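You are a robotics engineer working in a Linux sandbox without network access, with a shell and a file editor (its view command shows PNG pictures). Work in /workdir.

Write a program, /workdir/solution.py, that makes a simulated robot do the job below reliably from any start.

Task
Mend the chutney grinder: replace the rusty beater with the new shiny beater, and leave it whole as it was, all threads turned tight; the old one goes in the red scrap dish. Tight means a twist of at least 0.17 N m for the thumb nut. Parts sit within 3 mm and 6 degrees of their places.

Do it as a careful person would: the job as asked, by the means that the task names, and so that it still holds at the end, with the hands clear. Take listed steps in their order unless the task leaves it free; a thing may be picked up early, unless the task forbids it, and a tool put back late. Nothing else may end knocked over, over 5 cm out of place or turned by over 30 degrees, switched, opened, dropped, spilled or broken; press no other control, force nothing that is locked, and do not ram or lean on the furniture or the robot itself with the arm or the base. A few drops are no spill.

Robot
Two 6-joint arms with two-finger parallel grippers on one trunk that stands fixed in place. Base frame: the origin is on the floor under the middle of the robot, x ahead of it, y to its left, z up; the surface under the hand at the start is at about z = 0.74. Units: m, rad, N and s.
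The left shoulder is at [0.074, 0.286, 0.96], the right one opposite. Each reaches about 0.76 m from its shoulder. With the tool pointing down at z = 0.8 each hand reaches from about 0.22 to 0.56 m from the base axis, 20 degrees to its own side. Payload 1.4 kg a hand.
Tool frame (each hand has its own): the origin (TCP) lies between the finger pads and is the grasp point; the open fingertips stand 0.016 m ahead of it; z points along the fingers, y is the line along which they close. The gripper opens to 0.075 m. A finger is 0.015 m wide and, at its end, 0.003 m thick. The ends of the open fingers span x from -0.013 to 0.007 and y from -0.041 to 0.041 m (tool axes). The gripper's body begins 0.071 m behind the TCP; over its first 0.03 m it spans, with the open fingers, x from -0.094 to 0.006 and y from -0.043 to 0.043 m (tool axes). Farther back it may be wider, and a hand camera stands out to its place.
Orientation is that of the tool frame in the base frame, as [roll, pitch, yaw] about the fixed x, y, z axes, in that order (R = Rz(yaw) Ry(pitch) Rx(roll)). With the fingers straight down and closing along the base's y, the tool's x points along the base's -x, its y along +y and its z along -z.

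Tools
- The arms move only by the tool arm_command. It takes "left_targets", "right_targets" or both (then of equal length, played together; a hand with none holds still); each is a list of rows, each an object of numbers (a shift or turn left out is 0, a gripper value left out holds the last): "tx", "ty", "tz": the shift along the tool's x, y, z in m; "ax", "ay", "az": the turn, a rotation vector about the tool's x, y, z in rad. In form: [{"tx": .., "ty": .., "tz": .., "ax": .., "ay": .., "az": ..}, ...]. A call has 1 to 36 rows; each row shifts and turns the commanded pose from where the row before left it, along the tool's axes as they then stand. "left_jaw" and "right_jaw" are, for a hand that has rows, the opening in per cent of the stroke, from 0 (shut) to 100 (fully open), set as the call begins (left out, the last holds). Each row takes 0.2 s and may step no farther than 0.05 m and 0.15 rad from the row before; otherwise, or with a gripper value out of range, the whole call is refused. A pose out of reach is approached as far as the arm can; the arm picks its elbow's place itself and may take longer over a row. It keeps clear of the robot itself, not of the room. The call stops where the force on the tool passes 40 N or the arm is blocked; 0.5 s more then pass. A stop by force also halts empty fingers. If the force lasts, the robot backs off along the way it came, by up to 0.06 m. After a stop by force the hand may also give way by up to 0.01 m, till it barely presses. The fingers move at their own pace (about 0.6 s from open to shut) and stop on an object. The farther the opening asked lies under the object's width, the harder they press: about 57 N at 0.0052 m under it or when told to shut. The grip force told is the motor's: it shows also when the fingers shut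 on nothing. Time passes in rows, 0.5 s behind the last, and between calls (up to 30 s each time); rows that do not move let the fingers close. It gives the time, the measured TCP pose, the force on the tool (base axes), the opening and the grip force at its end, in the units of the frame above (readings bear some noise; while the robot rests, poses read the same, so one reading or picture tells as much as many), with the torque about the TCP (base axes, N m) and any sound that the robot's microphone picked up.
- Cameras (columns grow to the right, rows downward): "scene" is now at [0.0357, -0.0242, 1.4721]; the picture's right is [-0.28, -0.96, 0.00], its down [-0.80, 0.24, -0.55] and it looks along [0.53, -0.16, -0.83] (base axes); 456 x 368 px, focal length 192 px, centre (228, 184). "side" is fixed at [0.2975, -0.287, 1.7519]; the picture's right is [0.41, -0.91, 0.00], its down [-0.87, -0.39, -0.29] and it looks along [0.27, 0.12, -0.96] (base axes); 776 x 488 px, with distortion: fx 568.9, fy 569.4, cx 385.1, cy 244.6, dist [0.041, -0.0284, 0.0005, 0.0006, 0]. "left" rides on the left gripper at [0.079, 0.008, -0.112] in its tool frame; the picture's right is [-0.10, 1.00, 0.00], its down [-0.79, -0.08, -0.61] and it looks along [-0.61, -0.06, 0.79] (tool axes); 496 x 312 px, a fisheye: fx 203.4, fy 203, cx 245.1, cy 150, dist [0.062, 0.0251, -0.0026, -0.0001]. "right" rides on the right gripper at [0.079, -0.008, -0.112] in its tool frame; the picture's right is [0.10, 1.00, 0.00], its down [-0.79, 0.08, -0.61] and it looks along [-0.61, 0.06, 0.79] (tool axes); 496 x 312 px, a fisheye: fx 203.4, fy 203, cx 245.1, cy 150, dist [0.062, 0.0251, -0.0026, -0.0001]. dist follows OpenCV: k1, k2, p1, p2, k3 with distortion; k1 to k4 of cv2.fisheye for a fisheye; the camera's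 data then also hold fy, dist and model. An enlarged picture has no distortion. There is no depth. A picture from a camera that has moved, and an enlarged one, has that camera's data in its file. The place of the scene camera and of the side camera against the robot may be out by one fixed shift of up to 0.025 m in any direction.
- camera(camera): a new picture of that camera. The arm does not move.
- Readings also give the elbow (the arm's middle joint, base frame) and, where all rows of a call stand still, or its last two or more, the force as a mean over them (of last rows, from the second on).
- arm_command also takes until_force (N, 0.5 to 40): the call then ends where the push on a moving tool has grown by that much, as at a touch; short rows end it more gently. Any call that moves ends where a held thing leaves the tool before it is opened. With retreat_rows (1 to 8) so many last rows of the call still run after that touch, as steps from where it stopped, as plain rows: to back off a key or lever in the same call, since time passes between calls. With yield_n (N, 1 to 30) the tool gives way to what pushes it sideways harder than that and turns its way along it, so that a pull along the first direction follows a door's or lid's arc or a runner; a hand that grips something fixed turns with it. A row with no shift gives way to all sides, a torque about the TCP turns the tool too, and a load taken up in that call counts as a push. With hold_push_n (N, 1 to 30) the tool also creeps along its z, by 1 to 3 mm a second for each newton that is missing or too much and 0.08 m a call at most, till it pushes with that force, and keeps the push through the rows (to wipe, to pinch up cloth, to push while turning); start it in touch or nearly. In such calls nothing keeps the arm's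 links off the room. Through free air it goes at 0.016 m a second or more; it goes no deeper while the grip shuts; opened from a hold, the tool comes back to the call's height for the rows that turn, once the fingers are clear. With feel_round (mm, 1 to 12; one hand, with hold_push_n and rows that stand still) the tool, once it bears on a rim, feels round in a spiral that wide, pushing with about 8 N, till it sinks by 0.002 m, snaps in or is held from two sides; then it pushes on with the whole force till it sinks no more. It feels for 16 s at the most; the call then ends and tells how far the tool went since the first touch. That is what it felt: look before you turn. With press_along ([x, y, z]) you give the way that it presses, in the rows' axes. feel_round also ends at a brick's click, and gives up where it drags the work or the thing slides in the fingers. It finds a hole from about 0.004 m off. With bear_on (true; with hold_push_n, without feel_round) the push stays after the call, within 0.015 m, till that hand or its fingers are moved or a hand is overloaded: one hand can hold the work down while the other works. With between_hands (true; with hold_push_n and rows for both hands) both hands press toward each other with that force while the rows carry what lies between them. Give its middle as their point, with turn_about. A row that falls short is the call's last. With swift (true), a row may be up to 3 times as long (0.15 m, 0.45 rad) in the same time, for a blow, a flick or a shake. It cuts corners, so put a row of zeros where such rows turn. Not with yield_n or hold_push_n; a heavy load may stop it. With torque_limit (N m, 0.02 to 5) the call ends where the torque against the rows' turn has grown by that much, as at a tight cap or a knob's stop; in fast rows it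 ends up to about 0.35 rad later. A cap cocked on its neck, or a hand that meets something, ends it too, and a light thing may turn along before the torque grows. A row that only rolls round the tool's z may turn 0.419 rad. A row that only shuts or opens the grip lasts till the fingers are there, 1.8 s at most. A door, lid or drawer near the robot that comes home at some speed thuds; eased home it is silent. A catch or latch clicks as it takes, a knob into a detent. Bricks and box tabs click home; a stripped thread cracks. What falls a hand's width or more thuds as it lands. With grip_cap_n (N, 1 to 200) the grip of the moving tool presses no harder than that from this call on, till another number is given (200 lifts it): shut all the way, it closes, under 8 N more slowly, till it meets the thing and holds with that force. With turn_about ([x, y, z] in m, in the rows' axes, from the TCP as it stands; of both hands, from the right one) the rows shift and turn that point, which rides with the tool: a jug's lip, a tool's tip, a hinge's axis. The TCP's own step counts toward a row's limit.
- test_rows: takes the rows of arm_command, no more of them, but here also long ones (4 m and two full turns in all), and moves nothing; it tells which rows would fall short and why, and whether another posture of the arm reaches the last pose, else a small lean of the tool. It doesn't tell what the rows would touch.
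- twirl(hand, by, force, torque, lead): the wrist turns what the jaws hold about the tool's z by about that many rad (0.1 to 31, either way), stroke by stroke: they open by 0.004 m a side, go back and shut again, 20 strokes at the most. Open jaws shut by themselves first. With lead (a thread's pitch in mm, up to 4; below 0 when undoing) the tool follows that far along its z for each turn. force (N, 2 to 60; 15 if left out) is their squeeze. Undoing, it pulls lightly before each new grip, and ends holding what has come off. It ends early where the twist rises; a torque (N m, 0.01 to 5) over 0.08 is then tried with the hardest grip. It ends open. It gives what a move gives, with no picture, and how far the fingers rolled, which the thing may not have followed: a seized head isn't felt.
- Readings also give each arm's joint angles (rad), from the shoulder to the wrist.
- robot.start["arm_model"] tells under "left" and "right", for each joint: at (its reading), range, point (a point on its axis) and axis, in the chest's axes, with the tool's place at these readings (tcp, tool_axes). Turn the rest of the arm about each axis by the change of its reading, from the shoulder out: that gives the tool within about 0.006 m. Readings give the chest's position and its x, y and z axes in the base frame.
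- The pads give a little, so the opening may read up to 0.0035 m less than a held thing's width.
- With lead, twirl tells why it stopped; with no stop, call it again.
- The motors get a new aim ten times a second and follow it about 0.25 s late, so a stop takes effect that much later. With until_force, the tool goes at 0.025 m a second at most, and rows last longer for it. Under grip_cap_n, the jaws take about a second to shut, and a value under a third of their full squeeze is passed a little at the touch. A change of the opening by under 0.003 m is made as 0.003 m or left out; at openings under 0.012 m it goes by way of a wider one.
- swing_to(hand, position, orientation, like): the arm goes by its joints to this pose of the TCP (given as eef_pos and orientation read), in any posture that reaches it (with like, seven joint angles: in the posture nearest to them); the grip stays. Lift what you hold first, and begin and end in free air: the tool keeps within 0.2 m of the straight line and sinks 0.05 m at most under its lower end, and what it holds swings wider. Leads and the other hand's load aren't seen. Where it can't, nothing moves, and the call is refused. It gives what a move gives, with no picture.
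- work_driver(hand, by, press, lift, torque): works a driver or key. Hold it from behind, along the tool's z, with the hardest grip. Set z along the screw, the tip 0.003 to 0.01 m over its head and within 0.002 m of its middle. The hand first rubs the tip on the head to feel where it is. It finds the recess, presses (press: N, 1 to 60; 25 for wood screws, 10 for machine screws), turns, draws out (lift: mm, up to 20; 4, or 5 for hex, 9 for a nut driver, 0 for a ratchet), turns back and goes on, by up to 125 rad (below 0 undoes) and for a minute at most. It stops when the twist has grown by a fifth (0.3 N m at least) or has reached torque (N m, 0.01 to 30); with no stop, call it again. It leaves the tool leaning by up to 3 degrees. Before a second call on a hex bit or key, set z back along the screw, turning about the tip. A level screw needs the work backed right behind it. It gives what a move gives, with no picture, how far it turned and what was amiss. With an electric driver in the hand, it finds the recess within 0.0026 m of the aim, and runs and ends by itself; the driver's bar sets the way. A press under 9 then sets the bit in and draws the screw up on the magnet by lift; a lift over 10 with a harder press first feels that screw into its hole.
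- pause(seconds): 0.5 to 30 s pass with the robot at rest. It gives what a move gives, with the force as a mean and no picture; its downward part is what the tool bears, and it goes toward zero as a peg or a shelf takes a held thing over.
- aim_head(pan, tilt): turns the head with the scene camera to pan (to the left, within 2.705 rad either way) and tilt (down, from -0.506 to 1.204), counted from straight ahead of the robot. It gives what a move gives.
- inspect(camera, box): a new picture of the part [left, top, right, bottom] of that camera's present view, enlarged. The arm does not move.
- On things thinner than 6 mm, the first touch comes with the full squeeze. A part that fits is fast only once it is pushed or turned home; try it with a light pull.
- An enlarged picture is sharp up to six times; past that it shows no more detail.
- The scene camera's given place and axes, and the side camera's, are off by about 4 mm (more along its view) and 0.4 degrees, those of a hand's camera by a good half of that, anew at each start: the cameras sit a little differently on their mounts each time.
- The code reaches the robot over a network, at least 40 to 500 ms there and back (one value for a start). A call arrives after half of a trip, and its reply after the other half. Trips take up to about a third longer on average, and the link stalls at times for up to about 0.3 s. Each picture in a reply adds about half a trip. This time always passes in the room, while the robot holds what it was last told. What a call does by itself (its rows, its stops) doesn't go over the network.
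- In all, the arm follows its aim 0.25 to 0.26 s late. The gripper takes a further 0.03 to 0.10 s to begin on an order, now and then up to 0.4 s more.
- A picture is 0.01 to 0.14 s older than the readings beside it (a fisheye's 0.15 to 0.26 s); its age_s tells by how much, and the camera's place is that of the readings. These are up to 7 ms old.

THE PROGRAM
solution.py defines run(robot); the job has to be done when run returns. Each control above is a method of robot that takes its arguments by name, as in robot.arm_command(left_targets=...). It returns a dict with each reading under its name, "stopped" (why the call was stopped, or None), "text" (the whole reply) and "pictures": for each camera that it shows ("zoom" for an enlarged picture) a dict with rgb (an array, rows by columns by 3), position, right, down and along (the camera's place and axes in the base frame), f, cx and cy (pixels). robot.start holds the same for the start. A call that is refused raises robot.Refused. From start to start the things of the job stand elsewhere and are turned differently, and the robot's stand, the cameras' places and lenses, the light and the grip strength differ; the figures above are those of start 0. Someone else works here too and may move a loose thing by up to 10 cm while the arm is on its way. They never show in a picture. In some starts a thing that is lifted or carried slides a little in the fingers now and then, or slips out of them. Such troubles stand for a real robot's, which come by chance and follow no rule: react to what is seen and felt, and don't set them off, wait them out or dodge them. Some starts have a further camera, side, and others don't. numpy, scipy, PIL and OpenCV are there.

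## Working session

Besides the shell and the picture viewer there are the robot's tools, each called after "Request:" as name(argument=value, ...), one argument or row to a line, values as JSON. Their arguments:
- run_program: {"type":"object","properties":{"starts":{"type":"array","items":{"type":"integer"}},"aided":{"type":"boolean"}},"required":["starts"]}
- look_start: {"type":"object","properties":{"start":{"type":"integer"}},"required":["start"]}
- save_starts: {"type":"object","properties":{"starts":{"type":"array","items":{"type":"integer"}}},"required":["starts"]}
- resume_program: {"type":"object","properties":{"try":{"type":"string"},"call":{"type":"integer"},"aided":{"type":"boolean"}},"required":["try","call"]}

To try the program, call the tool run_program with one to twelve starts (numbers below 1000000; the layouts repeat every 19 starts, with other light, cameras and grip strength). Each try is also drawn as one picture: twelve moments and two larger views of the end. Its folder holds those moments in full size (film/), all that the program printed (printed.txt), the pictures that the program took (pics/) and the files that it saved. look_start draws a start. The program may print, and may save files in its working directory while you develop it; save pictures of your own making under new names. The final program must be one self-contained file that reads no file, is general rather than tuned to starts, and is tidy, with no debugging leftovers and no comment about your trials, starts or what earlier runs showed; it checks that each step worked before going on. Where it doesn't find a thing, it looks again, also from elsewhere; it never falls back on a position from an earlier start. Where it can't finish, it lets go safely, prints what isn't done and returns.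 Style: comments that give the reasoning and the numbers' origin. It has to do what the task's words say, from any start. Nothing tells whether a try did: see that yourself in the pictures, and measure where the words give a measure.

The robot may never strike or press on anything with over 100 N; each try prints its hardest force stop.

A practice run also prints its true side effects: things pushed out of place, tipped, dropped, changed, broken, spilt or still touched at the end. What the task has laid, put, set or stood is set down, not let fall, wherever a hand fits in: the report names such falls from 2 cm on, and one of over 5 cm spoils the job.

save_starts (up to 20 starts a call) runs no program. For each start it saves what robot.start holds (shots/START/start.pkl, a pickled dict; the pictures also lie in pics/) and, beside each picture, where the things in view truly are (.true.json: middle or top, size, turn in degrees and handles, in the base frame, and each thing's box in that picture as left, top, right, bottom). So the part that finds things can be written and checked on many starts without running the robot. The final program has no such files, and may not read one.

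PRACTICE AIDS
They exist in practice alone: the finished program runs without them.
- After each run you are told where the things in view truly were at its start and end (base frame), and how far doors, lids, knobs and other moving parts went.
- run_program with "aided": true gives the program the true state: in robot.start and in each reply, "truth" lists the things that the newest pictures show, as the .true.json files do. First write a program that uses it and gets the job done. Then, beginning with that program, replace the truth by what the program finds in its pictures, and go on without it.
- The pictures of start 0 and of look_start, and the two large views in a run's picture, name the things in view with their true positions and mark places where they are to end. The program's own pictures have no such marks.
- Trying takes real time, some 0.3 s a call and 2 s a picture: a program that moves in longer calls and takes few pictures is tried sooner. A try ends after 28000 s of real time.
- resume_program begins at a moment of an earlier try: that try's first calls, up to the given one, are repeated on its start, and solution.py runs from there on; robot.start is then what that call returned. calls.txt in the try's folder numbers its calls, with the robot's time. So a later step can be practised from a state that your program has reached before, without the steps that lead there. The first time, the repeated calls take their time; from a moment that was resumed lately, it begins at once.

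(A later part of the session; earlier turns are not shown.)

```bash
cd /workdir && cat src/p5_shapes.py src/p6_bench.py
```

```text
# ---------------------------------------------------------------- the things' shapes
# All sizes are in metres and were measured from enlarged pictures taken all round each thing.

def oblong(x0, x1, half_width, z):
    """Three sides of a rectangle, open toward x0."""
    return [(x0, half_width, z), (x1, half_width, z), (x1, -half_width, z), (x0, -half_width, z)]


def rounded_square(half_x, half_y, radius, z):
    corners = [np.array([sx * (half_x - radius), sy * (half_y - radius), z]) + radius * heading(i * np.pi / 2 + a)
               for i, (sx, sy) in enumerate(((1, 1), (-1, 1), (-1, -1), (1, -1))) for a in np.linspace(0, np.pi / 2, 7)]
    return corners + corners[:1]


def add_nut(shape, z):
    return shape.ring(0.010, z + 0.018).ring(0.0118, z + 0.016).ring(0.0118, z + 0.0045, False).cylinder(
        0.0118, z + 0.0045, z + 0.016)


def add_bush(shape, radius, z, height):
    """The collar and the beater's hub: a tube with an 8.7 mm bore and chamfered edges."""
    top = z + height
    shape.ring(radius, top - 0.0008).ring(0.00435, top - 0.0012).ring(0.005, top + 0.0002)
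    return shape.cylinder(radius, z, top - 0.0008)


def add_blades(shape):
    """Two flat bars, 68 x 8 x 3 mm; the low one lies along x."""
    for quarter in range(4):
        z, spin = (0.0035, 0.0085)[quarter % 2], rot_z(quarter * np.pi / 2)
        shape.path(oblong(0.009, 0.0338, 0.0038, z + 0.0008) @ spin.T)
        shape.path(oblong(0.009, 0.0338, 0.0038, z - 0.0010) @ spin.T, False)
    return shape.block((-0.034, -0.0039, 0.002), (0.034, 0.0039, 0.0044)).block((-0.0039, -0.034, 0.007), (0.0039, 0.034, 0.0094))


def add_stud(shape, bare_from, tip):
    return shape.ring(0.003, tip).ring(0.004, tip - 0.0013).cylinder(0.004, bare_from, tip - 0.0013)


def add_lid(shape, z):
    """The clear lid shows by its rim, the inside of its dark gasket, the tab (along x) and the fin."""
    shape.ring(0.0622, z + 0.0084).ring(0.0506, z + 0.0056)
    shape.path(oblong(0.062, 0.096, 0.015, z + 0.009))
    for y in (0.007, -0.007):
        shape.path([(-0.018, y, z + 0.034), (0.018, y, z + 0.034)], False)
    return shape


def add_closed_jar(shape, z):
    """The lid on the jar's rim, the loop of the handle (along x), the foot and the body."""
    add_lid(shape, z + LID_SEAT).ring(0.0575, z + 0.109)
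    for y in (0.0105, -0.0105):
        shape.path([(0.062, y, z + 0.1065), (0.108, y, z + 0.1065), (0.114, y, z + 0.101)])
        shape.path([(0.114, y, z + 0.101), (0.102, y, z + 0.052), (0.094, y, z + 0.043), (0.068, y, z + 0.04)], False)
    return shape.ring(0.0695, z + 0.004, False).cylinder(0.0695, z + 0.002, z + 0.008).cylinder(0.055, z + 0.06, z + 0.104)


LID_SEAT, STUD_FOOT = 0.104, 0.049      # heights in the jar: the lid's foot, the flange under the beater
STUD_HEIGHT, BEATER_HEIGHT, COLLAR_HEIGHT, NUT_HEIGHT = 0.040, 0.018, 0.010, 0.018
FLOOR = 0.004                           # of the tray and of the dish, over the table

NUT = add_nut(Shape(0.001), 0)
COLLAR = add_bush(Shape(0.001), 0.010, 0, COLLAR_HEIGHT).ring(0.010, 0.0002, False)
COLLAR_ON_STUD = add_stud(add_bush(Shape(0.001), 0.010, 0, COLLAR_HEIGHT), COLLAR_HEIGHT, STUD_HEIGHT - BEATER_HEIGHT)
BEATER = add_blades(add_bush(Shape(0.0013, 36, np.pi), 0.009, 0, BEATER_HEIGHT))
BEATER_ON_STUD = add_stud(add_blades(add_bush(Shape(0.0013, 36, np.pi), 0.009, 0, BEATER_HEIGHT)), BEATER_HEIGHT, STUD_HEIGHT)
STUD = add_stud(Shape(0.0008), 0, STUD_HEIGHT).ring(0.010, 0).cylinder(0.010, -0.005, 0)
LID = add_lid(Shape(0.003, 90), 0).ring(0.0546, 0.0044)
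LID_ON_JAR = add_closed_jar(Shape(0.003, 90), -LID_SEAT)
CLOSED_JAR = add_closed_jar(Shape(0.003, 90), 0)
TRAY = Shape(0.006, 45, np.pi).path(rounded_square(0.125, 0.1175, 0.02, 0.011))
DISH = Shape(0.003, 18, np.pi / 2).path(rounded_square(0.0525, 0.0525, 0.01, 0.016))


# ---------------------------------------------------------------- the bench

def circle(radius, count):
    return np.array([radius * heading(a) for a in np.arange(count) * 2 * np.pi / count])


def posts_at(points, radius, height):
    return [(x, y, radius, height) for x, y, _ in points]


class Thing:
    """A thing's edges, its bulk as upright posts (x, y, radius, height), and where it was last known."""

    def __init__(self, name, shape, posts):
        self.name, self.at, self.lost = name, None, False
        self.reshape(shape, posts)

    def reshape(self, shape, posts):
        self.shape, self.posts = shape, np.array(posts, float)
        self.radius = (np.hypot(self.posts[:, 0], self.posts[:, 1]) + self.posts[:, 2]).max()
        self.height = self.posts[:, 3].max()

    @property
    def middle(self):
        return self.at.p + self.at.R[:, 2] * self.height / 2

    def placed_posts(self):
        if self.lost:       # it may be anywhere round there
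            return np.array([[*self.at.p[:2], self.radius + 0.1, self.at.p[2] + self.height]])
        feet = self.at.p + self.posts[:, :2] @ rot_z(self.at.yaw)[:, :2].T
        return np.c_[feet[:, :2], self.posts[:, 2], feet[:, 2] + self.posts[:, 3]]


class Part(Thing):
    """A thing that gets picked up. The jaws read `width` on it, with the fingertips `grip` over its foot."""

    def __init__(self, name, shape, posts, width, grip, on_stud=None):
        super().__init__(name, shape, posts)
        self.width, self.grip = width, grip
        self.loose_shape, self.stud_shape, self.in_jar = shape, on_stud or shape, False
        self.outline = np.r_[shape.points[::4], circle(posts[0][2], 12)]

    def put(self, p, R, in_jar=False):
        self.at, self.in_jar = Sighting(p, R), in_jar
        self.shape = self.stud_shape if in_jar else self.loose_shape

    def holds(self, azimuth):
        """Ways to take hold: a cost, the point between the fingertips, the hand's yaw, the width there."""
        return [(0.0, self.at.p + self.grip * UP, azimuth + roll, self.width) for roll in np.arange(-8, 9) * 0.2]


class Lid(Part):
    def holds(self, azimuth):
        return [(0.0, self.at.p + self.grip * UP, self.at.yaw + flip, self.width) for flip in (0, np.pi)]


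class Beater(Part):
    def __init__(self, name, rusty):
        blades = [(r * x, r * y, 0) for r in (0.014, 0.022, 0.030) for x, y, _ in circle(1, 4)]
        super().__init__(name, BEATER, [(0, 0, 0.009, BEATER_HEIGHT)] + posts_at(blades, 0.005, 0.0095),
                         0.0169, 0.011, BEATER_ON_STUD)
        self.rusty = rusty

    def holds(self, azimuth):
        """Over the low blades the fingers get 3.5 mm more of the hub. A blade is for a hub out of reach."""
        p, yaw = self.at.p, self.at.yaw
        holds = [(0.0, p + 0.0075 * UP, yaw + side * np.pi / 2, self.width) for side in (1, -1)]
        holds += [(0.25, *hold[1:]) for hold in super().holds(azimuth)]
        for quarter in range(4):
            point = p - 0.026 * heading(yaw + quarter * np.pi / 2) + (0.0015, 0.004)[quarter % 2] * UP
            holds += [(0.6 + 0.2 * abs(off), point, yaw + quarter * np.pi / 2 + off, 0.0075) for off in np.arange(-3, 4) * 0.2]
        return holds


HANDLE_POSTS = [(r, 0, 0.015, 0.115) for r in (0.072, 0.087, 0.102)]
CLOSED_JAR_POSTS = [(0, 0, 0.070, 0.02), (0, 0, 0.063, 0.116), (0, 0, 0.02, 0.144)] + HANDLE_POSTS
OPEN_JAR_POSTS = [(0, 0, 0.070, 0.02)] + posts_at(circle(0.0565, 60), 0.003, 0.111) + HANDLE_POSTS


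class Bench:
    """The things of the job, as far as they have been found."""

    def __init__(self):
        self.jar = Thing("jar", CLOSED_JAR, CLOSED_JAR_POSTS)
        self.tray = Thing("tray", TRAY, posts_at(TRAY.points[::2], 0.005, 0.016))
        self.dish = Thing("scrap dish", DISH, posts_at(DISH.points[::2], 0.004, 0.022))
        self.stud = Thing("stud", STUD, [(0, 0, 0.01, STUD_HEIGHT)])
        self.lid = Lid("lid", LID, [(0, 0, 0.056, 0.012), (0, 0, 0.063, 0.012), (0.081, 0, 0.018, 0.012), (0, 0, 0.02, 0.04)],
                       0.0133, 0.0235, LID_ON_JAR)
        self.nut = Part("thumb nut", NUT, [(0, 0, 0.012, NUT_HEIGHT)], 0.0228, 0.003)
        self.collar = Part("collar", COLLAR, [(0, 0, 0.01, COLLAR_HEIGHT)], 0.0186, 0.0015, COLLAR_ON_STUD)
        self.old, self.new = Beater("rusty beater", True), Beater("shiny beater", False)
        self.parts = [self.lid, self.nut, self.collar, self.old, self.new]
        self.holder = None          # the other hand, as a Thing, while it holds the jar's handle
        self.limit = -np.inf        # the hands keep left of this y: the bench ends at the tray's far side

    def level(self, p):
        """The height of what a thing lying at p rests on."""
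        for thing, half in ((self.tray, (0.12, 0.112)), (self.dish, (0.047, 0.047))):
            if thing.at and np.all(np.abs((p - thing.at.p) @ thing.at.R)[:2] < half):
                return TABLE_Z + FLOOR
        return TABLE_Z

    def posts(self, ignoring=()):
        things = [self.jar, self.tray, self.dish, self.holder] + [part for part in self.parts if not part.in_jar]
        return np.concatenate([np.array([[0, 0, 0, 0.0]])] + [
            thing.placed_posts() for thing in things if thing and thing.at and thing not in ignoring])


def room_between(points, posts):
    """The least distance from points to posts (negative inside one)."""
    aside = np.hypot(points[:, :1] - posts[:, 0], points[:, 1:2] - posts[:, 1]) - posts[:, 2]
    above = points[:, 2:] - posts[:, 3]
    return float(np.where((aside > 0) & (above > 0), np.hypot(aside, above), np.maximum(aside, above)).min())


def finger_points(opening):
    depth = np.linspace(0, 0.07, 11)
    outer = opening / 2 + np.clip(0.52 * depth - 0.0035, 0.003 + 0.2 * depth, 0.027)
    return np.concatenate([np.c_[x + 0 * depth, s * outer, 0.0145 - depth]
                           for s in (1, -1) for x in (0.006, -0.55 * depth, -0.005 - 1.1 * depth)])


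def body_points(opening):
    """The gripper's rail, its motor with the wrist, and the camera on its stalk, in the tool's axes."""
    half = max(0.043, opening / 2 + 0.027)
    rail = [(x, y, z) for x in (-0.094, -0.06, -0.027, 0.006) for y in np.linspace(-half, half, 5) for z in (-0.058, -0.095)]
    motor = [point + (-0.044, 0, z) for point in circle(0.045, 8) for z in (-0.13, -0.17, -0.21)]
    camera = [(0.079 + x, y, -0.112 + z) for x in (-0.04, -0.011, 0.008) for y in (-0.02, 0.02) for z in (-0.01, 0.008)]
    return np.array(rail + motor + camera)


def grasp_pose(point, yaw, lean):
    """The tool pose with the fingertips' lowest corner level with the point and the pads centred over it."""
    R = down(yaw, lean)
    return at_height(point - R @ (0.007 * lean, 0, 0.0145), point[2] - R[2] @ (0.006, 0, 0.0145)), R


def locate(thing, views, around, within, spread):
    """Sightings of an upright thing with its foot near a point, the best first."""
    shape, step = thing.shape, 0.7 * thing.shape.spacing
    sheet = Sheet(around - thing.radius - within, around + thing.radius + within, step)
    found = []

    def best_with(starts, reach):
        found.extend(refine(shape, views, start, spread, reach) for start in starts)
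        found.sort(key=lambda sighting: -sighting.evidence)
        return found[0]

    best = best_with(search(shape, views, sheet, around[2], count=3), 3 * step)
    # Rings that lie close together can be taken for each other, which puts the thing a little too
    # near or too far. They also outweigh the edges that tell its turn. So both are tried again.
    if len(shape.yaws) > 1:
        best = best_with([Sighting(best.p, rot_z(best_yaw(shape, views, best.p)))], step)
    ray = best.p + np.median(shape.points[:, 2]) * UP - views[0].p
    best_with([Sighting(best.p + ray / ray[2] * (around[2] + rise - best.p[2]), best.R)
               for rise in (-1.5 * spread[2], 0, 1.5 * spread[2])], step)
    return found


# ---------------------------------------------------------------- a hand at the bench

class Slipped(Failed):
    """What the hand held has left it."""


Plan = namedtuple("Plan", "cost p R detail")

SURE = 0.45         # true sightings in enlarged pictures fit with 0.6 to 0.9, false ones with 0.3 at most


class Hand(Arm):
    """An arm that knows what stands on the bench and what it holds."""

    def __init__(self, robot, hand, bench):
        super().__init__(robot, hand)
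        self.bench, self.held, self.parked = bench, None, np.array([0.27, 0.31 * self.side, 1.0])
        self.hold, self.hold_width = None, 0.0      # the held part's pose in the tool's axes; the jaws' reading

    def _send(self, rows, jaw=None, **options):
        done = super()._send(rows, jaw, **options)
        if self.held and self.width < 0.5 * self.hold_width:
            part, p = self.held, self.held_at().p
            self.held = None
            part.put(at_height(p, self.bench.level(p)), np.eye(3))
            raise Slipped(f"the {part.name} slipped out of the fingers")
        return done

    def held_at(self, pose=None):
        p, R = pose or self.pose()
        return Sighting(p + R @ self.hold.p, R @ self.hold.R)

    def pose_for(self, p, R):
        """The tool pose that brings the held part to this pose."""
        R = R @ self.hold.R.T
        return p - R @ self.hold.p, R

    def covers(self):
        solids = super().covers()
        for solid in self.held.loose_shape.solids if self.held else ():
            normals = solid[:, :3] @ self.hold.R.T
            solids.append(np.c_[normals, solid[:, 3] + normals @ self.hold.p + 0.001])
        return solids

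    # ------------------------------------------------------------ finding room

    def clearance(self, poses, opening, ignoring=(), touching=False):
        """The least distance between the hand, with what it holds, and all else, over these poses.

        `touching` allows the fingers and what they hold down onto the bench.
        """
        posts, body = self.bench.posts([self.held, *ignoring]), body_points(opening)
        outline = np.r_[body, finger_points(opening)]
        if self.held:
            outline = np.r_[outline, self.hold.p + self.held.outline @ self.hold.R.T]
        least = np.inf
        for p, R in poses:
            points = p + outline @ R.T
            least = min(least, room_between(points, posts), points[:, 1].min() - self.bench.limit,
                        points[:len(body) if touching else None, 2].min() - TABLE_Z)
        return least

    def best_of(self, plans, opening, ignoring=()):
        """The plan with most room less its cost, or None. 0.3 rad for each joint and 12 mm all round is ample."""
        best, best_worth = None, -np.inf
        plans = [plan._replace(cost=plan.cost + 0.03 * np.linalg.norm(turn_of(self.R.T @ plan.R))) for plan in plans]
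        for plan in sorted(plans, key=lambda plan: plan.cost):
            room = min(self.margin(plan.p, plan.R) / 0.3, 1)
            if room > 0 and room - plan.cost > best_worth:
                room = min(room, (self.clearance([(plan.p, plan.R)], opening, ignoring, True) - 0.001) / 0.012)
                if room > 0 and room - plan.cost > best_worth:
                    best, best_worth = plan, room - plan.cost
            if 1 - plan.cost <= best_worth:
                break
        return best

    def drawn_in(self, p, R, margin):
        """The pose, moved toward the shoulder as far as it takes to leave the joints this margin."""
        for pull in np.arange(0, 0.1, 0.002):
            nearer = p - pull * heading(self.azimuth(p))
            if self.margin(nearer, R) > margin - 1e-6:
                return nearer, R
        return p, R

    def above(self, p, R, rise):
        return self.drawn_in(p + rise * UP, R, min(0.1, self.margin(p, R)))

    def way_to(self, p, R, opening):
        """Up, across and down, no higher than it takes to pass everything by 2 cm."""
        start, ways = (self.p, self.R), []
        if flat_distance(self.p, p) < 0.01 and np.linalg.norm(turn_of(self.R.T @ R)) < 0.1:
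            return self.line(start, (p, R))
        for z in np.arange(min(self.p[2], p[2]), 1.05, 0.015):
            first, last = self.above(*start, max(z - self.p[2], 0)), self.above(p, R, max(z - p[2], 0))
            margin = min(0.1, self.margin(*first), self.margin(*last))
            across = [self.drawn_in(*pose, margin) for pose in self.line(first, last, 0.03, 0.13)]
            if min(self.margin(*pose) for pose in across) > -0.02:
                room = self.clearance([first] + across, opening)
                ways.append((room, self.line(start, first) + [first] + across + [last] + self.line(last, (p, R))))
                if room > 0.02:
                    break
        most = max([room for room, _ in ways], default=0)
        if most < 0.001:
            raise Failed(f"the {self.hand} hand has no clear way to {np.round(p, 2)}")
        return next(way for room, way in ways if room > min(most, 0.02) - 0.002)

    def travel(self, p, R, opening=None):
        for _ in range(3):
            self.unsure = True
            if self.follow(self.way_to(p, R, max(self.width, opening or 0)), rest=1, jaw=opening):
                return
        raise Failed(f"the {self.hand} arm is blocked on its way to {np.round(p, 2)}")

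    def rise(self, height, step=0.02, **options):
        return self.move(*self.above(self.p, self.R, height), step=step, **options)

    def park(self):
        if np.linalg.norm(self.p - self.parked) > 0.02:
            self.travel(self.parked, down(0.0))

    # ------------------------------------------------------------ looking at things

    def sight(self, thing, within=0.015, around=None):
        """Looks whether the thing is about where it is thought to be; if so, notes where exactly."""
        around = thing.at.p if around is None else around
        view = self.look(around + thing.height / 2 * UP, thing.radius + within)
        # A large thing shows its distance well; a small one is better placed by what it lies on.
        spread = [0.004, 0.004, 0.003 if thing.radius > 0.05 else 0.0015, 0.004, 0.004, 0.1]
        sightings = locate(thing, [view], around, within, spread)
        log_sighting(self, thing, view, sightings)  # DEV
        if sightings[0].fit < SURE:
            return False
        thing.at, thing.lost = sightings[0], False
        return True

    def overlook(self, target, radius, bearing=0.0):
        """Goes where the camera has a near, steep and open view of a patch, from the bearing if it can."""
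        patch, place = target + np.r_[circle(radius, 12), circle(radius / 2, 6)], self.errors.camera_in_tool()[0]
        plans = []
        for roll, lean, distance, ray in product((0, 0.6, -0.6, 1.2, -1.2), (0, 0.25, 0.5, 0.75), (0.2, 0.26, 0.33),
                                                 ((-0.15, 0, 1), (-0.4, 0, 1), (-0.4, 0.55, 1), (-0.4, -0.55, 1))):
            R = down(self.azimuth(target) + roll, lean)
            ray = R @ ray / np.linalg.norm(ray)
            p = target - distance * ray - R @ place
            if p[2] > TABLE_Z + 0.08 and self.margin(p, R) > 0.05:
                lens = self.lens_at(p, R)
                hidden = 1 - lens.shows(patch, lens.project(patch)).mean()
                plans.append(Plan(hidden + distance / ray[2] ** 2 + 0.2 * abs(roll - bearing), p, R, None))
        plan = self.best_of(plans, self.width)
        if plan:
            self.travel(plan.p, plan.R)
        return plan is not None

    def view(self, thing, within=0.03):
        """Like sight(), but first goes where all of the thing shows."""
        return self.overlook(thing.middle, thing.radius + 0.01) and self.sight(thing, within)

    def find(self, thing):
        """Looks where the thing was last known, then searches the bench outward from there."""
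        last = thing.at.p
        patches = [last + (x, y, 0) for x, y in product(np.arange(-6, 7) * 0.1, repeat=2)]
        patches = [p for p in patches if 0.25 < p[0] < 0.85 and self.bench.limit < p[1] < 0.25]
        patches.sort(key=lambda p: flat_distance(p, last))
        thing.lost = True
        if self.view(thing):
            return
        for patches, bearing in ((patches[:9], 0.0), (patches[:9], -1.2), (patches[9:], 0.0)):
            for p in patches:
                p = at_height(p, self.bench.level(p) if isinstance(thing, Part) else TABLE_Z)
                if self.overlook(p + thing.height / 2 * UP, thing.radius + 0.05, bearing):
                    if self.sight(thing, 0.06, p) and self.view(thing):
                        return
                    thing.lost = True
        raise Failed(f"the {thing.name} is nowhere to be seen")

    def check_hold(self):
        """Measures how the held part sits in the fingers, for it may have slid."""
        part, guess = self.held, self.held_at()
        view = self.look(guess.p + guess.R[:, 2] * part.height / 2, part.radius + 0.008)
        view.covers = gripper_solids(self.width)
        found = refine(part.loose_shape, [view], guess, [0.0015] * 3 + [0.03, 0.03, 0.1], 0.003)
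        log_sighting(self, part, view, [found], guess)  # DEV
        if found.fit > SURE:
            p, R = view.tool
            self.hold = Sighting((found.p - p) @ R, R.T @ found.R)
        return found.fit > SURE

    # ------------------------------------------------------------ taking hold and letting go

    def plan_grasp(self, part, leans, yaws=None, dearest=np.inf):
        azimuth = self.azimuth(part.at.p)
        plans = [Plan(cost + 0.3 * abs(lean - leans[0]), *grasp_pose(point, yaw, lean), (point, width))
                 for cost, point, yaw, width in part.holds(azimuth) for lean in leans
                 if cost <= dearest and (yaws is None or abs(wrap(yaw - np.mean(yaws))) <= np.ptp(yaws) / 2)]
        return self.best_of(plans, part.width + 0.016, [part])

    def grasp(self, part, planner):
        """Shuts the fingers on the part, having seen it from just above. False if planner() has no way to."""
        opening = part.width + 0.016
        for _ in range(8):
            plan = planner()
            if plan is None:
                return False
            self.travel(*self.above(plan.p, plan.R, 0.04), opening)
            if not self.sight(part):
                self.find(part)
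                continue
            first, plan = plan, planner()
            if plan is None or flat_distance(plan.p, first.p) > 0.008 or np.linalg.norm(turn_of(plan.R.T @ first.R)) > 0.25:
                continue        # it lies elsewhere than was thought: look again from over the new place
            self.move(*self.above(plan.p, plan.R, 0.015))
            if self.move(plan.p, plan.R, step=0.006, rest=1):
                self.settle(0.0008, tries=3)
                point, width = plan.detail
                if abs(self.grip(0) - width) < 0.002:
                    p, R = self.pose()
                    centred = part.at.p - R[:, 1] * ((point - p) @ R[:, 1])      # the jaws centre what they close on
                    self.held, self.hold_width = part, self.width
                    self.hold = Sighting((centred - p) @ R, R.T @ part.at.R)
                    return True
                self.grip(opening)
            self.rise(0.04)
        raise Failed(f"the fingers get no proper hold of the {part.name}")

    def let_go(self, in_jar=False):
        part, at = self.held, self.held_at()
        self.held = None
        part.put(at.p if in_jar else at_height(at.p, self.bench.level(at.p)), rot_z(at.yaw), in_jar)
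        self.grip(self.hold_width + 0.016)

    def set_down(self, planner):
        """Lowers the held part onto the place that planner() gives, lets go and draws back."""
        for looked in (False, True):
            plan = planner()
            if plan is None:
                raise Failed(f"there is no way to set the {self.held.name} down")
            self.travel(*self.above(plan.p, plan.R, 0.025))
            if not looked:
                self.check_hold()
        self.settle(0.0015, tries=2, upright=False)
        self.move(plan.p - 0.001 * UP, plan.R, step=0.006, rest=1)
        self.let_go()
        self.rise(0.04)
```

```bash
cd /workdir && cat src/p7_moves.py src/p8_job.py
```

```text
# ---------------------------------------------------------------- sliding the jar by the lid's fin

class FinGrip(namedtuple("FinGrip", "hand flip lean")):
    def pose(self, centre, yaw):
        # The fin stands from 0.122 to 0.144 m over the bench.
        return grasp_pose(at_height(centre, TABLE_Z + 0.1275), yaw + self.flip, self.lean)

    def margin(self, centre, yaw, rise=0.0):
        p, R = self.pose(centre, yaw)
        return self.hand.margin(p + rise * UP, R)


def plan_slide(hands, start, goal):
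    """The first of as few slides as the joints allow from pose to pose (centre, yaw): grip, centre, yaw.

    The jar keeps to the straight line; how far it has turned at each change of grip is searched on a grid.
    """
    grips = [FinGrip(*how) for how in product(hands, (0, np.pi), (0.0, 0.25, -0.25, 0.5, -0.5, 0.75, -0.75))]
    nodes = np.array(list(product(range(7), range(13))))
    poses = [(start[0] + (goal[0] - start[0]) * i / 6, start[1] + (goal[1] - start[1]) * j / 12) for i, j in nodes]
    held = np.array([[grip.margin(*pose) for pose in poses] for grip in grips])
    clear = np.array([[grip.margin(*pose, rise=0.025) for pose in poses] for grip in grips])
    line = np.rint(nodes[:, None, None] + (nodes[None, :, None] - nodes[:, None, None])
                   * np.linspace(0, 1, 13)[:, None]).astype(int) @ [13, 1]
    room = np.minimum(held[:, line].min(-1), np.minimum(clear[:, :, None], clear[:, None, :]))
    # More than 0.2 rad of room gains nothing; beyond that an upright hand is surest.
    room = np.minimum(room, 0.2) - np.array([0.3 * grip.lean ** 2 for grip in grips])[:, None, None]
    choice, room = room.argmax(0), room.max(0)
    best, first = room[0], np.arange(len(nodes))
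    for wanted in (0.12, 0.05, 0.0):
        if best[-1] > wanted:
            return (grips[choice[0, first[-1]]], *poses[first[-1]])
        through = np.minimum(best[:, None], room)
        best, first = through.max(0), first[through.argmax(0)]
    raise Failed("the jar stands where no hand can take hold of it")


# ---------------------------------------------------------------- the job

WORK_YAW = np.radians(133)      # at work, the jar's handle points to the left arm
HANDLE_WIDTH = 0.021
PITCH = 0.00125                 # the stud is M8
LEANS = (0.2, 0.0, 0.35, 0.5, 0.6, 0.7, 0.75, 0.8, 0.85, 0.9, 0.95)


def handle_yaw(yaw):
    """Counted so that the handle swings round by the robot's side, where nothing stands."""
    return wrap(yaw + 1.9) - 1.9


class Job:
    """The jar is light and loose, so the left hand holds its handle while the right one does the work."""

    def __init__(self, robot):
        self.bench = Bench()
        self.left, self.right = (Hand(robot, hand, self.bench) for hand in ("left", "right"))
        self.home = None        # where the jar stood

    def steps(self):
        bench = self.bench
        return [("look round", self.look_round),
                ("lay the shiny beater ready", self.lay_new_beater_ready),
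                ("bring the jar between the hands", self.bring_jar),
                ("hold the jar", self.hold_jar),
                ("take off the lid", self.take_off_lid),
                ("take off the thumb nut", self.take_off_nut),
                ("take off the collar", self.take_off_collar),
                ("put the rusty beater in the scrap dish", self.scrap_old_beater),
                ("fit the shiny beater", lambda: self.fit(bench.new, bench.stud)),
                ("fit the collar", lambda: self.fit(bench.collar, bench.new)),
                ("screw on the thumb nut", self.screw_on_nut),
                ("tighten the thumb nut", self.tighten_nut),
                ("shut the lid", self.shut_lid),
                ("put the jar back", self.put_jar_back)]

    # ------------------------------------------------------------ getting ready

    def look_round(self):
        bench, views = self.bench, {}
        for hand in (self.right, self.left):
            hand.swing(hand.parked, down(0.0))
        for hand in (self.left, self.right):
            views[hand] = hand.survey()
            agreeing = hand.errors.fit(views[hand])
            dbg("calibration", hand.hand, agreeing, np.degrees(hand.errors.x[:6]).round(2), hand.errors.x[6:].round(4))  # DEV
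            if agreeing < 500:
                raise Failed(f"the {hand.hand} hand's pictures don't show enough to place it by")
            hand.aim_here()
            hand.swing(hand.parked, down(0.0))
        # The arms' frames are out by some millimetres in height, and the trunk leans by about a degree.
        # The tray's wide rim tells what is level, and the jar's foot how high the table is.
        normal = self.spot(bench.tray, views[self.right], 0.03).R[:, 2]
        for hand in (self.left, self.right):
            hand.errors.level(self.spot(bench.jar, views[hand], 0.03).p, normal)
            hand.aim_here()
            for view in views[hand]:
                hand.errors.place(view)
        self.views = views[self.right]
        for thing in (bench.jar, bench.tray, bench.dish):
            thing.at = self.spot(thing, self.views, 0.002)
            thing.at.p[2] = TABLE_Z
        bench.tray.at.R = rot_z(wrap(bench.tray.at.yaw, np.pi / 2))
        bench.limit = bench.tray.at.p[1] - 0.12

    def spot(self, thing, views, tilt):
        """Finds a large thing anywhere on the bench, from the survey's pictures."""
        sightings = locate(thing, views, np.array([0.55, -0.15, TABLE_Z]), 0.25, [0.005] * 3 + [tilt, tilt, 0.1])
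        log_sighting(self.right, thing, None, sightings)  # DEV
        if sightings[0].fit < SURE:
            raise Failed(f"the {thing.name} is nowhere to be seen")
        return sightings[0]

    def on_tray(self, offset, yaws=None):
        """Plans to set the held part on the tray, as near to this offset from its middle as there is room."""
        bench, hand = self.bench, self.right
        part, tray = hand.held, bench.tray.at
        others = [other for other in bench.parts if other.at and other is not part and not other.in_jar]
        plans = []
        for x, y in product(np.arange(-6, 7) * 0.015, repeat=2):
            p = at_height(tray.p + tray.R @ (offset[0] + x, offset[1] + y, 0), TABLE_Z + FLOOR)
            if np.abs((p - tray.p) @ tray.R)[:2].max() < 0.1025 - min(part.radius, 0.05) and all(
                    room_between(p + part.outline, other.placed_posts()) > 0.012 for other in others):
                for roll in np.arange(-3, 4) * 0.3:
                    # The part is turned about the upright so that the hand stands at this roll.
                    yaw = hand.azimuth(p) + roll - yaw_of(hand.hold.R.T)
                    plans.append(Plan(6 * np.hypot(x, y) + 0.1 * abs(roll), *hand.pose_for(p, rot_z(yaw)), None))
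        return hand.best_of(plans, part.width + 0.016)

    def pick_anyhow(self, part):
        hand = self.right
        if not hand.grasp(part, lambda: hand.plan_grasp(part, LEANS)):
            raise Failed(f"the {part.name} lies out of reach")
        hand.rise(0.02, step=0.007)

    def lay_new_beater_ready(self):
        """It lies so far off that the hand must lean to reach it; from the tray it can be taken upright."""
        hand, bench, new = self.right, self.bench, self.bench.new
        sheet = Sheet((0.4, bench.limit), (0.85, 0.2), 0.002)
        guesses = [guess for guess in search(BEATER, self.views, sheet, TABLE_Z, count=200)
                   if bench.level(guess.p) == TABLE_Z and room_between(guess.p[None], bench.posts()) > 0.025]
        log_sighting(hand, new, None, guesses[:4])  # DEV
        new.at = guesses[0]
        hand.find(new)
        self.pick_anyhow(new)
        hand.set_down(lambda: self.on_tray((0.04, 0.06)))

    def slide_jar(self, goal, goal_yaw):
        jar = self.bench.jar
        for _ in range(10):
            start, yaw = at_height(jar.at.p, 0), handle_yaw(jar.at.yaw)
            if flat_distance(start, goal) < 0.015 and abs(yaw - handle_yaw(goal_yaw)) < 0.12:
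                return
            grip, end, end_yaw = plan_slide((self.right, self.left), (start, yaw), (at_height(goal, 0), handle_yaw(goal_yaw)))
            hand = grip.hand
            dbg("jar move", hand.hand, False, grip.flip, grip.lean, start, yaw, "->", end, end_yaw)  # DEV
            (self.left if hand is self.right else self.right).park()
            hand.travel(*hand.above(*grip.pose(start, yaw), 0.045), 0.04)
            if not hand.sight(jar, 0.03):
                hand.find(jar)
                continue
            if flat_distance(jar.at.p, start) > 0.02 or abs(handle_yaw(jar.at.yaw) - yaw) > 0.15:
                continue
            start, yaw = at_height(jar.at.p, 0), handle_yaw(jar.at.yaw)
            p, R = grip.pose(start, yaw)
            hand.move(*hand.above(p, R, 0.025))
            if hand.move(p, R, step=0.008, rest=1):
                hand.settle(0.001, tries=3)
                if abs(hand.grip(0) - self.bench.lid.width) < 0.003:
                    self.home = self.home or jar.at
                    # Taking most of the jar's weight lets it slide without tipping; lifting it would pull the lid off.
                    n = int(max(abs(end_yaw - yaw) / 0.08, flat_distance(start, end) / 0.008)) + 2
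                    poses = [grip.pose(start + (end - start) * u, yaw + (end_yaw - yaw) * u) for u in np.arange(n + 1) / n]
                    hand.follow([(p + 0.002 * UP, R) for p, R in poses] + poses[-1:], rest=1)
                    p, R = hand.pose()
                    jar.at = Sighting(at_height(end + p - poses[-1][0], TABLE_Z), rot_z(yaw_of(R) - grip.flip))
            hand.grip(0.04)
            hand.rise(0.045)
            if not hand.sight(jar, 0.03):
                hand.find(jar)
        raise Failed("the jar doesn't slide to where it should")

    def bring_jar(self):
        # The tray lies at the bench's front edge, and the jar's foot must stay on the bench.
        tray = self.bench.tray.at.p
        self.slide_jar(np.array([max(0.41, tray[0] - 0.045), max(-0.09, tray[1] + 0.22), 0]), WORK_YAW)

    def hold_jar(self):
        """The left hand takes the handle almost level, which leaves the room over the jar free."""
        hand, bench, jar = self.left, self.bench, self.bench.jar
        self.right.park()
        for _ in range(4):
            if not (hand.overlook(jar.at.p + LID_SEAT * UP, 0.07) and hand.sight(jar, 0.03)):
                hand.find(jar)
                self.bring_jar()
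                continue
            p, R = at_height(jar.at.p + 0.11 * heading(jar.at.yaw), 0.82), down(jar.at.yaw + np.pi, 1.2)
            hand.travel(p + 0.065 * UP, R, 0.05)
            if hand.move(p, R, step=0.01, rest=1):
                hand.settle(0.0015, tries=3)
                if abs(hand.grip(0) - HANDLE_WIDTH) < 0.003:
                    outline = (p + np.r_[body_points(hand.width), finger_points(hand.width)] @ R.T - jar.at.p) @ jar.at.R
                    bench.holder = Thing("left hand", None, [(x, y, 0.004, z) for x, y, z in outline])
                    bench.holder.at = jar.at
                    return
                hand.grip(0.05)
            hand.rise(0.065)
        raise Failed("the left hand gets no hold of the jar's handle")

    def release_jar(self):
        if self.bench.holder:
            self.bench.holder = None
            self.left.grip(0.05)
            self.left.rise(0.07, step=0.012)
            self.left.park()

    # ------------------------------------------------------------ taking apart

    def take_off_lid(self):
        hand, bench, jar, lid = self.right, self.bench, self.bench.jar, self.bench.lid
        hand.travel(*hand.above(*grasp_pose(jar.at.p + (LID_SEAT + lid.grip) * UP, jar.at.yaw + np.pi, 0), 0.04), 0.03)
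        if not hand.sight(jar, 0.03):
            raise Failed("the jar is not in the left hand")
        bench.holder.at = jar.at
        bench.stud.at = Sighting(jar.at.p + STUD_FOOT * UP, np.eye(3))
        lid.put(jar.at.p + LID_SEAT * UP, rot_z(jar.at.yaw), in_jar=True)
        jar.reshape(None, OPEN_JAR_POSTS)
        if not hand.grasp(lid, lambda: hand.plan_grasp(lid, (0.0,), (jar.at.yaw + 2.6, jar.at.yaw + 3.7))):
            raise Failed("the lid is out of reach")
        for _ in range(10):
            hand.rise(0.003, rest=1)
            if "pop" in hand.heard:
                break
        if not hand.rise(0.015, step=0.005, rest=2) or hand.force[2] < -8:
            raise Failed("the lid doesn't come off")
        hand.set_down(lambda: self.on_tray((0.0, -0.04)))

    def seat(self, part):
        """How high over the flange the part's foot is when it is in its place."""
        bench = self.bench
        return {bench.collar: BEATER_HEIGHT, bench.nut: BEATER_HEIGHT + COLLAR_HEIGHT}.get(part, 0.0)

    @property
    def free_yaws(self):
        """The yaws at which the right hand's broad side stays clear of the left hand."""
        yaw = wrap(self.bench.jar.at.yaw - WORK_YAW) + WORK_YAW
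        return yaw - 3.65, yaw - 1.0

    def grasp_on_stud(self, part, planner):
        stud = self.bench.stud
        part.put(stud.at.p + self.seat(part) * UP, rot_z(self.bench.jar.at.yaw), in_jar=True)
        if not self.right.grasp(part, planner):
            raise Failed(f"there is no way to take hold of the {part.name}")
        stud.at.p = at_height(part.at.p, stud.at.p[2])

    def lift_off_stud(self):
        hand = self.right
        if not hand.rise(self.bench.stud.at.p[2] + STUD_HEIGHT + 0.008 - hand.held_at().p[2], step=0.006):
            raise Failed(f"the {hand.held.name} sticks on the stud")

    def nut_pose(self, yaw):
        return grasp_pose(self.bench.nut.at.p + self.bench.nut.grip * UP, yaw, 0.0)

    def nut_is_free(self):
        """Pulls at the nut. In free air the motors read 4 N at most; on its thread it lifts the jar."""
        hand, p = self.right, self.right.p
        for _ in range(4):
            hand.move(hand.p + 0.004 * UP, rest=2)
            if hand.force[2] < -6.5:
                hand.move(p, step=0.005)
                return False
        return True

    def take_off_nut(self):
        hand, nut, (first, last) = self.right, self.bench.nut, self.free_yaws
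        self.grasp_on_stud(nut, lambda: Plan(0, *self.nut_pose(first), (nut.at.p, nut.width)))
        for stroke in range(1, 25):
            nut.at.p[2] += PITCH * (last - first) / (2 * np.pi)
            hand.move(*self.nut_pose(last), angle=0.14)
            # The nut has 7.5 mm of thread under it, six turns; it is tried from the fourth on.
            if stroke * (last - first) > 4 * 2 * np.pi and self.nut_is_free():
                hand.set_down(lambda: self.on_tray((-0.085, 0.07)))
                return
            self.regrip_nut(first, look=stroke % 4 == 0)
        raise Failed("the thumb nut doesn't come off")

    def regrip_nut(self, yaw, look):
        hand, nut = self.right, self.bench.nut
        hand.held = None
        hand.move(*self.nut_pose(yaw), angle=0.14, jaw=nut.width + 0.014, wait=2)
        if look:
            hand.reset()
            if hand.sight(nut, 0.005):
                hand.move(*self.nut_pose(yaw))
        if abs(hand.grip(0) - nut.width) > 0.002:
            raise Failed("the thumb nut is no longer between the fingers")
        p, R = hand.pose()
        hand.held, hand.hold = nut, Sighting((nut.at.p - p) @ R * [1, 0, 1], R.T)

    def take_off_collar(self):
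        hand, collar = self.right, self.bench.collar
        self.grasp_on_stud(collar, lambda: hand.plan_grasp(collar, (0.3,), self.free_yaws))
        self.lift_off_stud()
        hand.set_down(lambda: self.on_tray((-0.04, 0.07)))

    def into_dish(self):
        """Plans to set the held beater in the dish. Leaning further for reach lets one blade touch first."""
        hand, dish, plans = self.right, self.bench.dish.at, []
        outline, azimuth = hand.held.outline, hand.azimuth(dish.p)
        for roll, lean, short in product(np.arange(-6, 7) * 0.1, np.arange(0.2, 1.11, 0.05), (0, 0.005, 0.01, 0.015)):
            R = down(azimuth + roll, lean) @ hand.hold.R
            rise = -(outline @ R[2]).min()
            p = at_height(dish.p - short * heading(azimuth), TABLE_Z + FLOOR + rise)
            if np.abs((p + outline @ R.T - dish.p) @ dish.R)[:, :2].max() < 0.043:
                plans.append(Plan(25 * rise + 10 * short, *hand.pose_for(p, R), rise))
        return hand.best_of(plans, hand.held.width + 0.016)

    def scrap_old_beater(self):
        hand, old, dish = self.right, self.bench.old, self.bench.dish
        self.grasp_on_stud(old, lambda: hand.plan_grasp(old, (0.38,), self.free_yaws, 0))
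        self.lift_off_stud()
        if not (hand.overlook(dish.at.p, dish.radius) and hand.sight(dish, 0.03)):
            hand.find(dish)
        hand.set_down(self.into_dish)

    # ------------------------------------------------------------ putting together

    def offer(self, part, under, yaw):
        """Brings the held part to just over the stud's tip, having looked at both; gives its seat's pose."""
        hand, stud = self.right, self.bench.stud
        tip = (STUD_HEIGHT - self.seat(part)) * UP

        def seated():
            # A round part is turned so that the hand stands at the yaw; the beater is turned to it itself.
            R = rot_z(yaw if isinstance(part, Beater) else yaw - yaw_of(hand.hold.R.T))
            return hand.pose_for(stud.at.p + self.seat(part) * UP, R)

        p, R = seated()
        hand.travel(p + tip + 0.035 * UP + R @ (0, 0.018, 0), R)       # from here the part doesn't hide the stud
        hand.check_hold()
        if not hand.sight(under, 0.008):
            raise Failed(f"the {under.name} is not in its place")
        stud.at.p = at_height(under.at.p, stud.at.p[2])
        p, R = seated()
        hand.move(p + tip + 0.025 * UP, R)
        hand.move(p + tip + 0.005 * UP, R, step=0.008, rest=1)
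        hand.settle(0.0007, upright=False)
        return p, R

    def pick_to_fit(self, part, leans):
        hand = self.right
        if not hand.grasp(part, lambda: hand.plan_grasp(part, leans, dearest=0)):
            self.pick_anyhow(part)
            hand.set_down(lambda: self.on_tray((-0.02, 0.06)))
            if not hand.grasp(part, lambda: hand.plan_grasp(part, leans, dearest=0)):
                raise Failed(f"there is no way to take hold of the {part.name}")
        hand.rise(0.02, step=0.007)

    def fit(self, part, under):
        """Slides the beater or the collar down the stud."""
        hand, stud = self.right, self.bench.stud
        self.pick_to_fit(part, (0.38 if isinstance(part, Beater) else 0.3,))
        yaw = np.mean(self.free_yaws) + 0.5
        if isinstance(part, Beater):
            # The low blades lie along the handle, as the old ones did; tightening drags them on by about 3 degrees.
            yaw = self.bench.jar.at.yaw + 0.05
            yaw += np.pi * (abs(wrap(yaw + yaw_of(hand.hold.R.T) - np.mean(self.free_yaws))) > np.pi / 2)
        for _ in range(4):
            p, R = self.offer(part, under, yaw)
            tip = stud.at.p[2] + STUD_HEIGHT
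            hand.move(hand.p - 0.015 * UP, step=0.003, rest=2)
            if hand.held_at().p[2] < tip - 0.005 and hand.move(p - 0.002 * UP, R, step=0.005, rest=2):
                if hand.pose()[0][2] < p[2] + 0.003:
                    hand.let_go(in_jar=True)
                    part.at.p = stud.at.p + self.seat(part) * UP
                    hand.rise(tip + 0.03 - hand.p[2])
                    return
            self.lift_off_stud()
        raise Failed(f"the {part.name} doesn't go onto the stud")

    def screw_on_nut(self):
        hand, bench, nut, (last, first) = self.right, self.bench, self.bench.nut, self.free_yaws
        self.pick_to_fit(nut, (0.0,))
        for _ in range(4):
            self.offer(nut, bench.collar, first)
            # 13 mm down leaves the nut pressed on the thread with some 12 N; turning it then makes it bite.
            hand.move(hand.p - 0.013 * UP, step=0.003, rest=1)
            hand.move(R=rot_z(last - first) @ hand.R, angle=0.14)
            height = hand.held_at().p[2]
            hand.move(at_height(hand.p, hand.pose()[0][2]))
            if not self.nut_is_free():
                break
        else:
            raise Failed("the thumb nut doesn't take the thread")
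        nut.put(at_height(bench.stud.at.p, height), np.eye(3), in_jar=True)
        for stroke in range(25):
            self.regrip_nut(first, look=stroke % 4 == 0)
            nut.at.p[2] -= PITCH * (first - last) / (2 * np.pi)
            if not hand.move(*self.nut_pose(last), angle=0.14, torque_limit=0.15):
                if nut.at.p[2] < bench.stud.at.p[2] + self.seat(nut) + 0.003:
                    return
        raise Failed("the thumb nut doesn't come down on the collar")

    def tighten_nut(self):
        """Turns on in small steps till the twist is 0.3 N m over the wrist's own friction."""
        hand, (last, first) = self.right, self.free_yaws
        hand.held = None
        hand.move(*self.nut_pose(first), angle=0.14, jaw=self.bench.nut.width + 0.014, wait=2)
        friction = []
        for i in range(1, 5):
            hand.move(*self.nut_pose(first - 0.05 * i), rest=3)
            friction.append(hand.torque[2])
        friction, most = max(friction), 0
        self.regrip_nut(first - 0.2, look=False)
        for yaw in np.arange(first - 0.2, last, -0.04):
            hand.move(*self.nut_pose(yaw), rest=2)
            most = max(most, hand.torque[2] - friction)
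            if most > 0.3:
                break
        dbg("twist", most, friction)  # DEV
        hand.let_go(in_jar=True)
        hand.rise(0.04)
        if hand.sight(self.bench.nut, 0.005):
            self.bench.stud.at.p[:2] = self.bench.nut.at.p[:2]
        if most < 0.2:
            raise Failed("the thumb nut doesn't get tight")

    def shut_lid(self):
        """The lid's plug fits closely and cocks if set straight, so one edge goes in first."""
        hand, bench, lid, jar = self.right, self.bench, self.bench.lid, self.bench.jar
        self.pick_to_fit(lid, (0.0,))
        seat, R = bench.stud.at.p.copy(), rot_z(jar.at.yaw)
        side = R[:, 1]      # the edge nearest to the arm, so that the tilt adds to its reach

        def tilted(tilt, short, up):
            edge, tip = seat + 0.056 * side, turn(np.cross(UP, side) * tilt)
            return hand.pose_for(edge + tip @ (seat - edge) - short * side + up * UP, tip @ R)

        for height in (0.001, 0.003, -0.001, 0.001):
            seat[2] = jar.at.p[2] + LID_SEAT + height
            hand.travel(*tilted(0.12, 0.006, 0.025))
            hand.check_hold()
            hand.move(*tilted(0.12, 0.006, 0.02))
            hand.settle(0.001)
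            hand.move(*tilted(0.12, 0.006, 0.003), step=0.005)
            hand.move(*tilted(0.12, -0.004, 0.003), step=0.003, rest=2)
            hand.follow([tilted(tilt, -0.004, 0.0006 + 0.02 * tilt) for tilt in np.linspace(0.11, 0, 12)], rest=2)
            for depth in np.arange(1, 6) * 0.003:
                if "snap" in hand.heard or not hand.move(*tilted(0, -0.002, -depth), step=0.002, rest=2):
                    break
            if "snap" in hand.heard:
                hand.move(at_height(hand.p, hand.pose()[0][2]))
                hand.let_go(in_jar=True)
                hand.rise(0.045)
                jar.reshape(CLOSED_JAR, CLOSED_JAR_POSTS)
                if not hand.sight(jar):
                    raise Failed("the lid doesn't sit on the jar")
                return
            hand.move(*tilted(0, 0, 0.025), step=0.005)
        raise Failed("the lid doesn't snap shut")

    def put_jar_back(self):
        self.release_jar()
        self.slide_jar(self.home.p, self.home.yaw)
        for hand in (self.left, self.right):
            hand.park()
```

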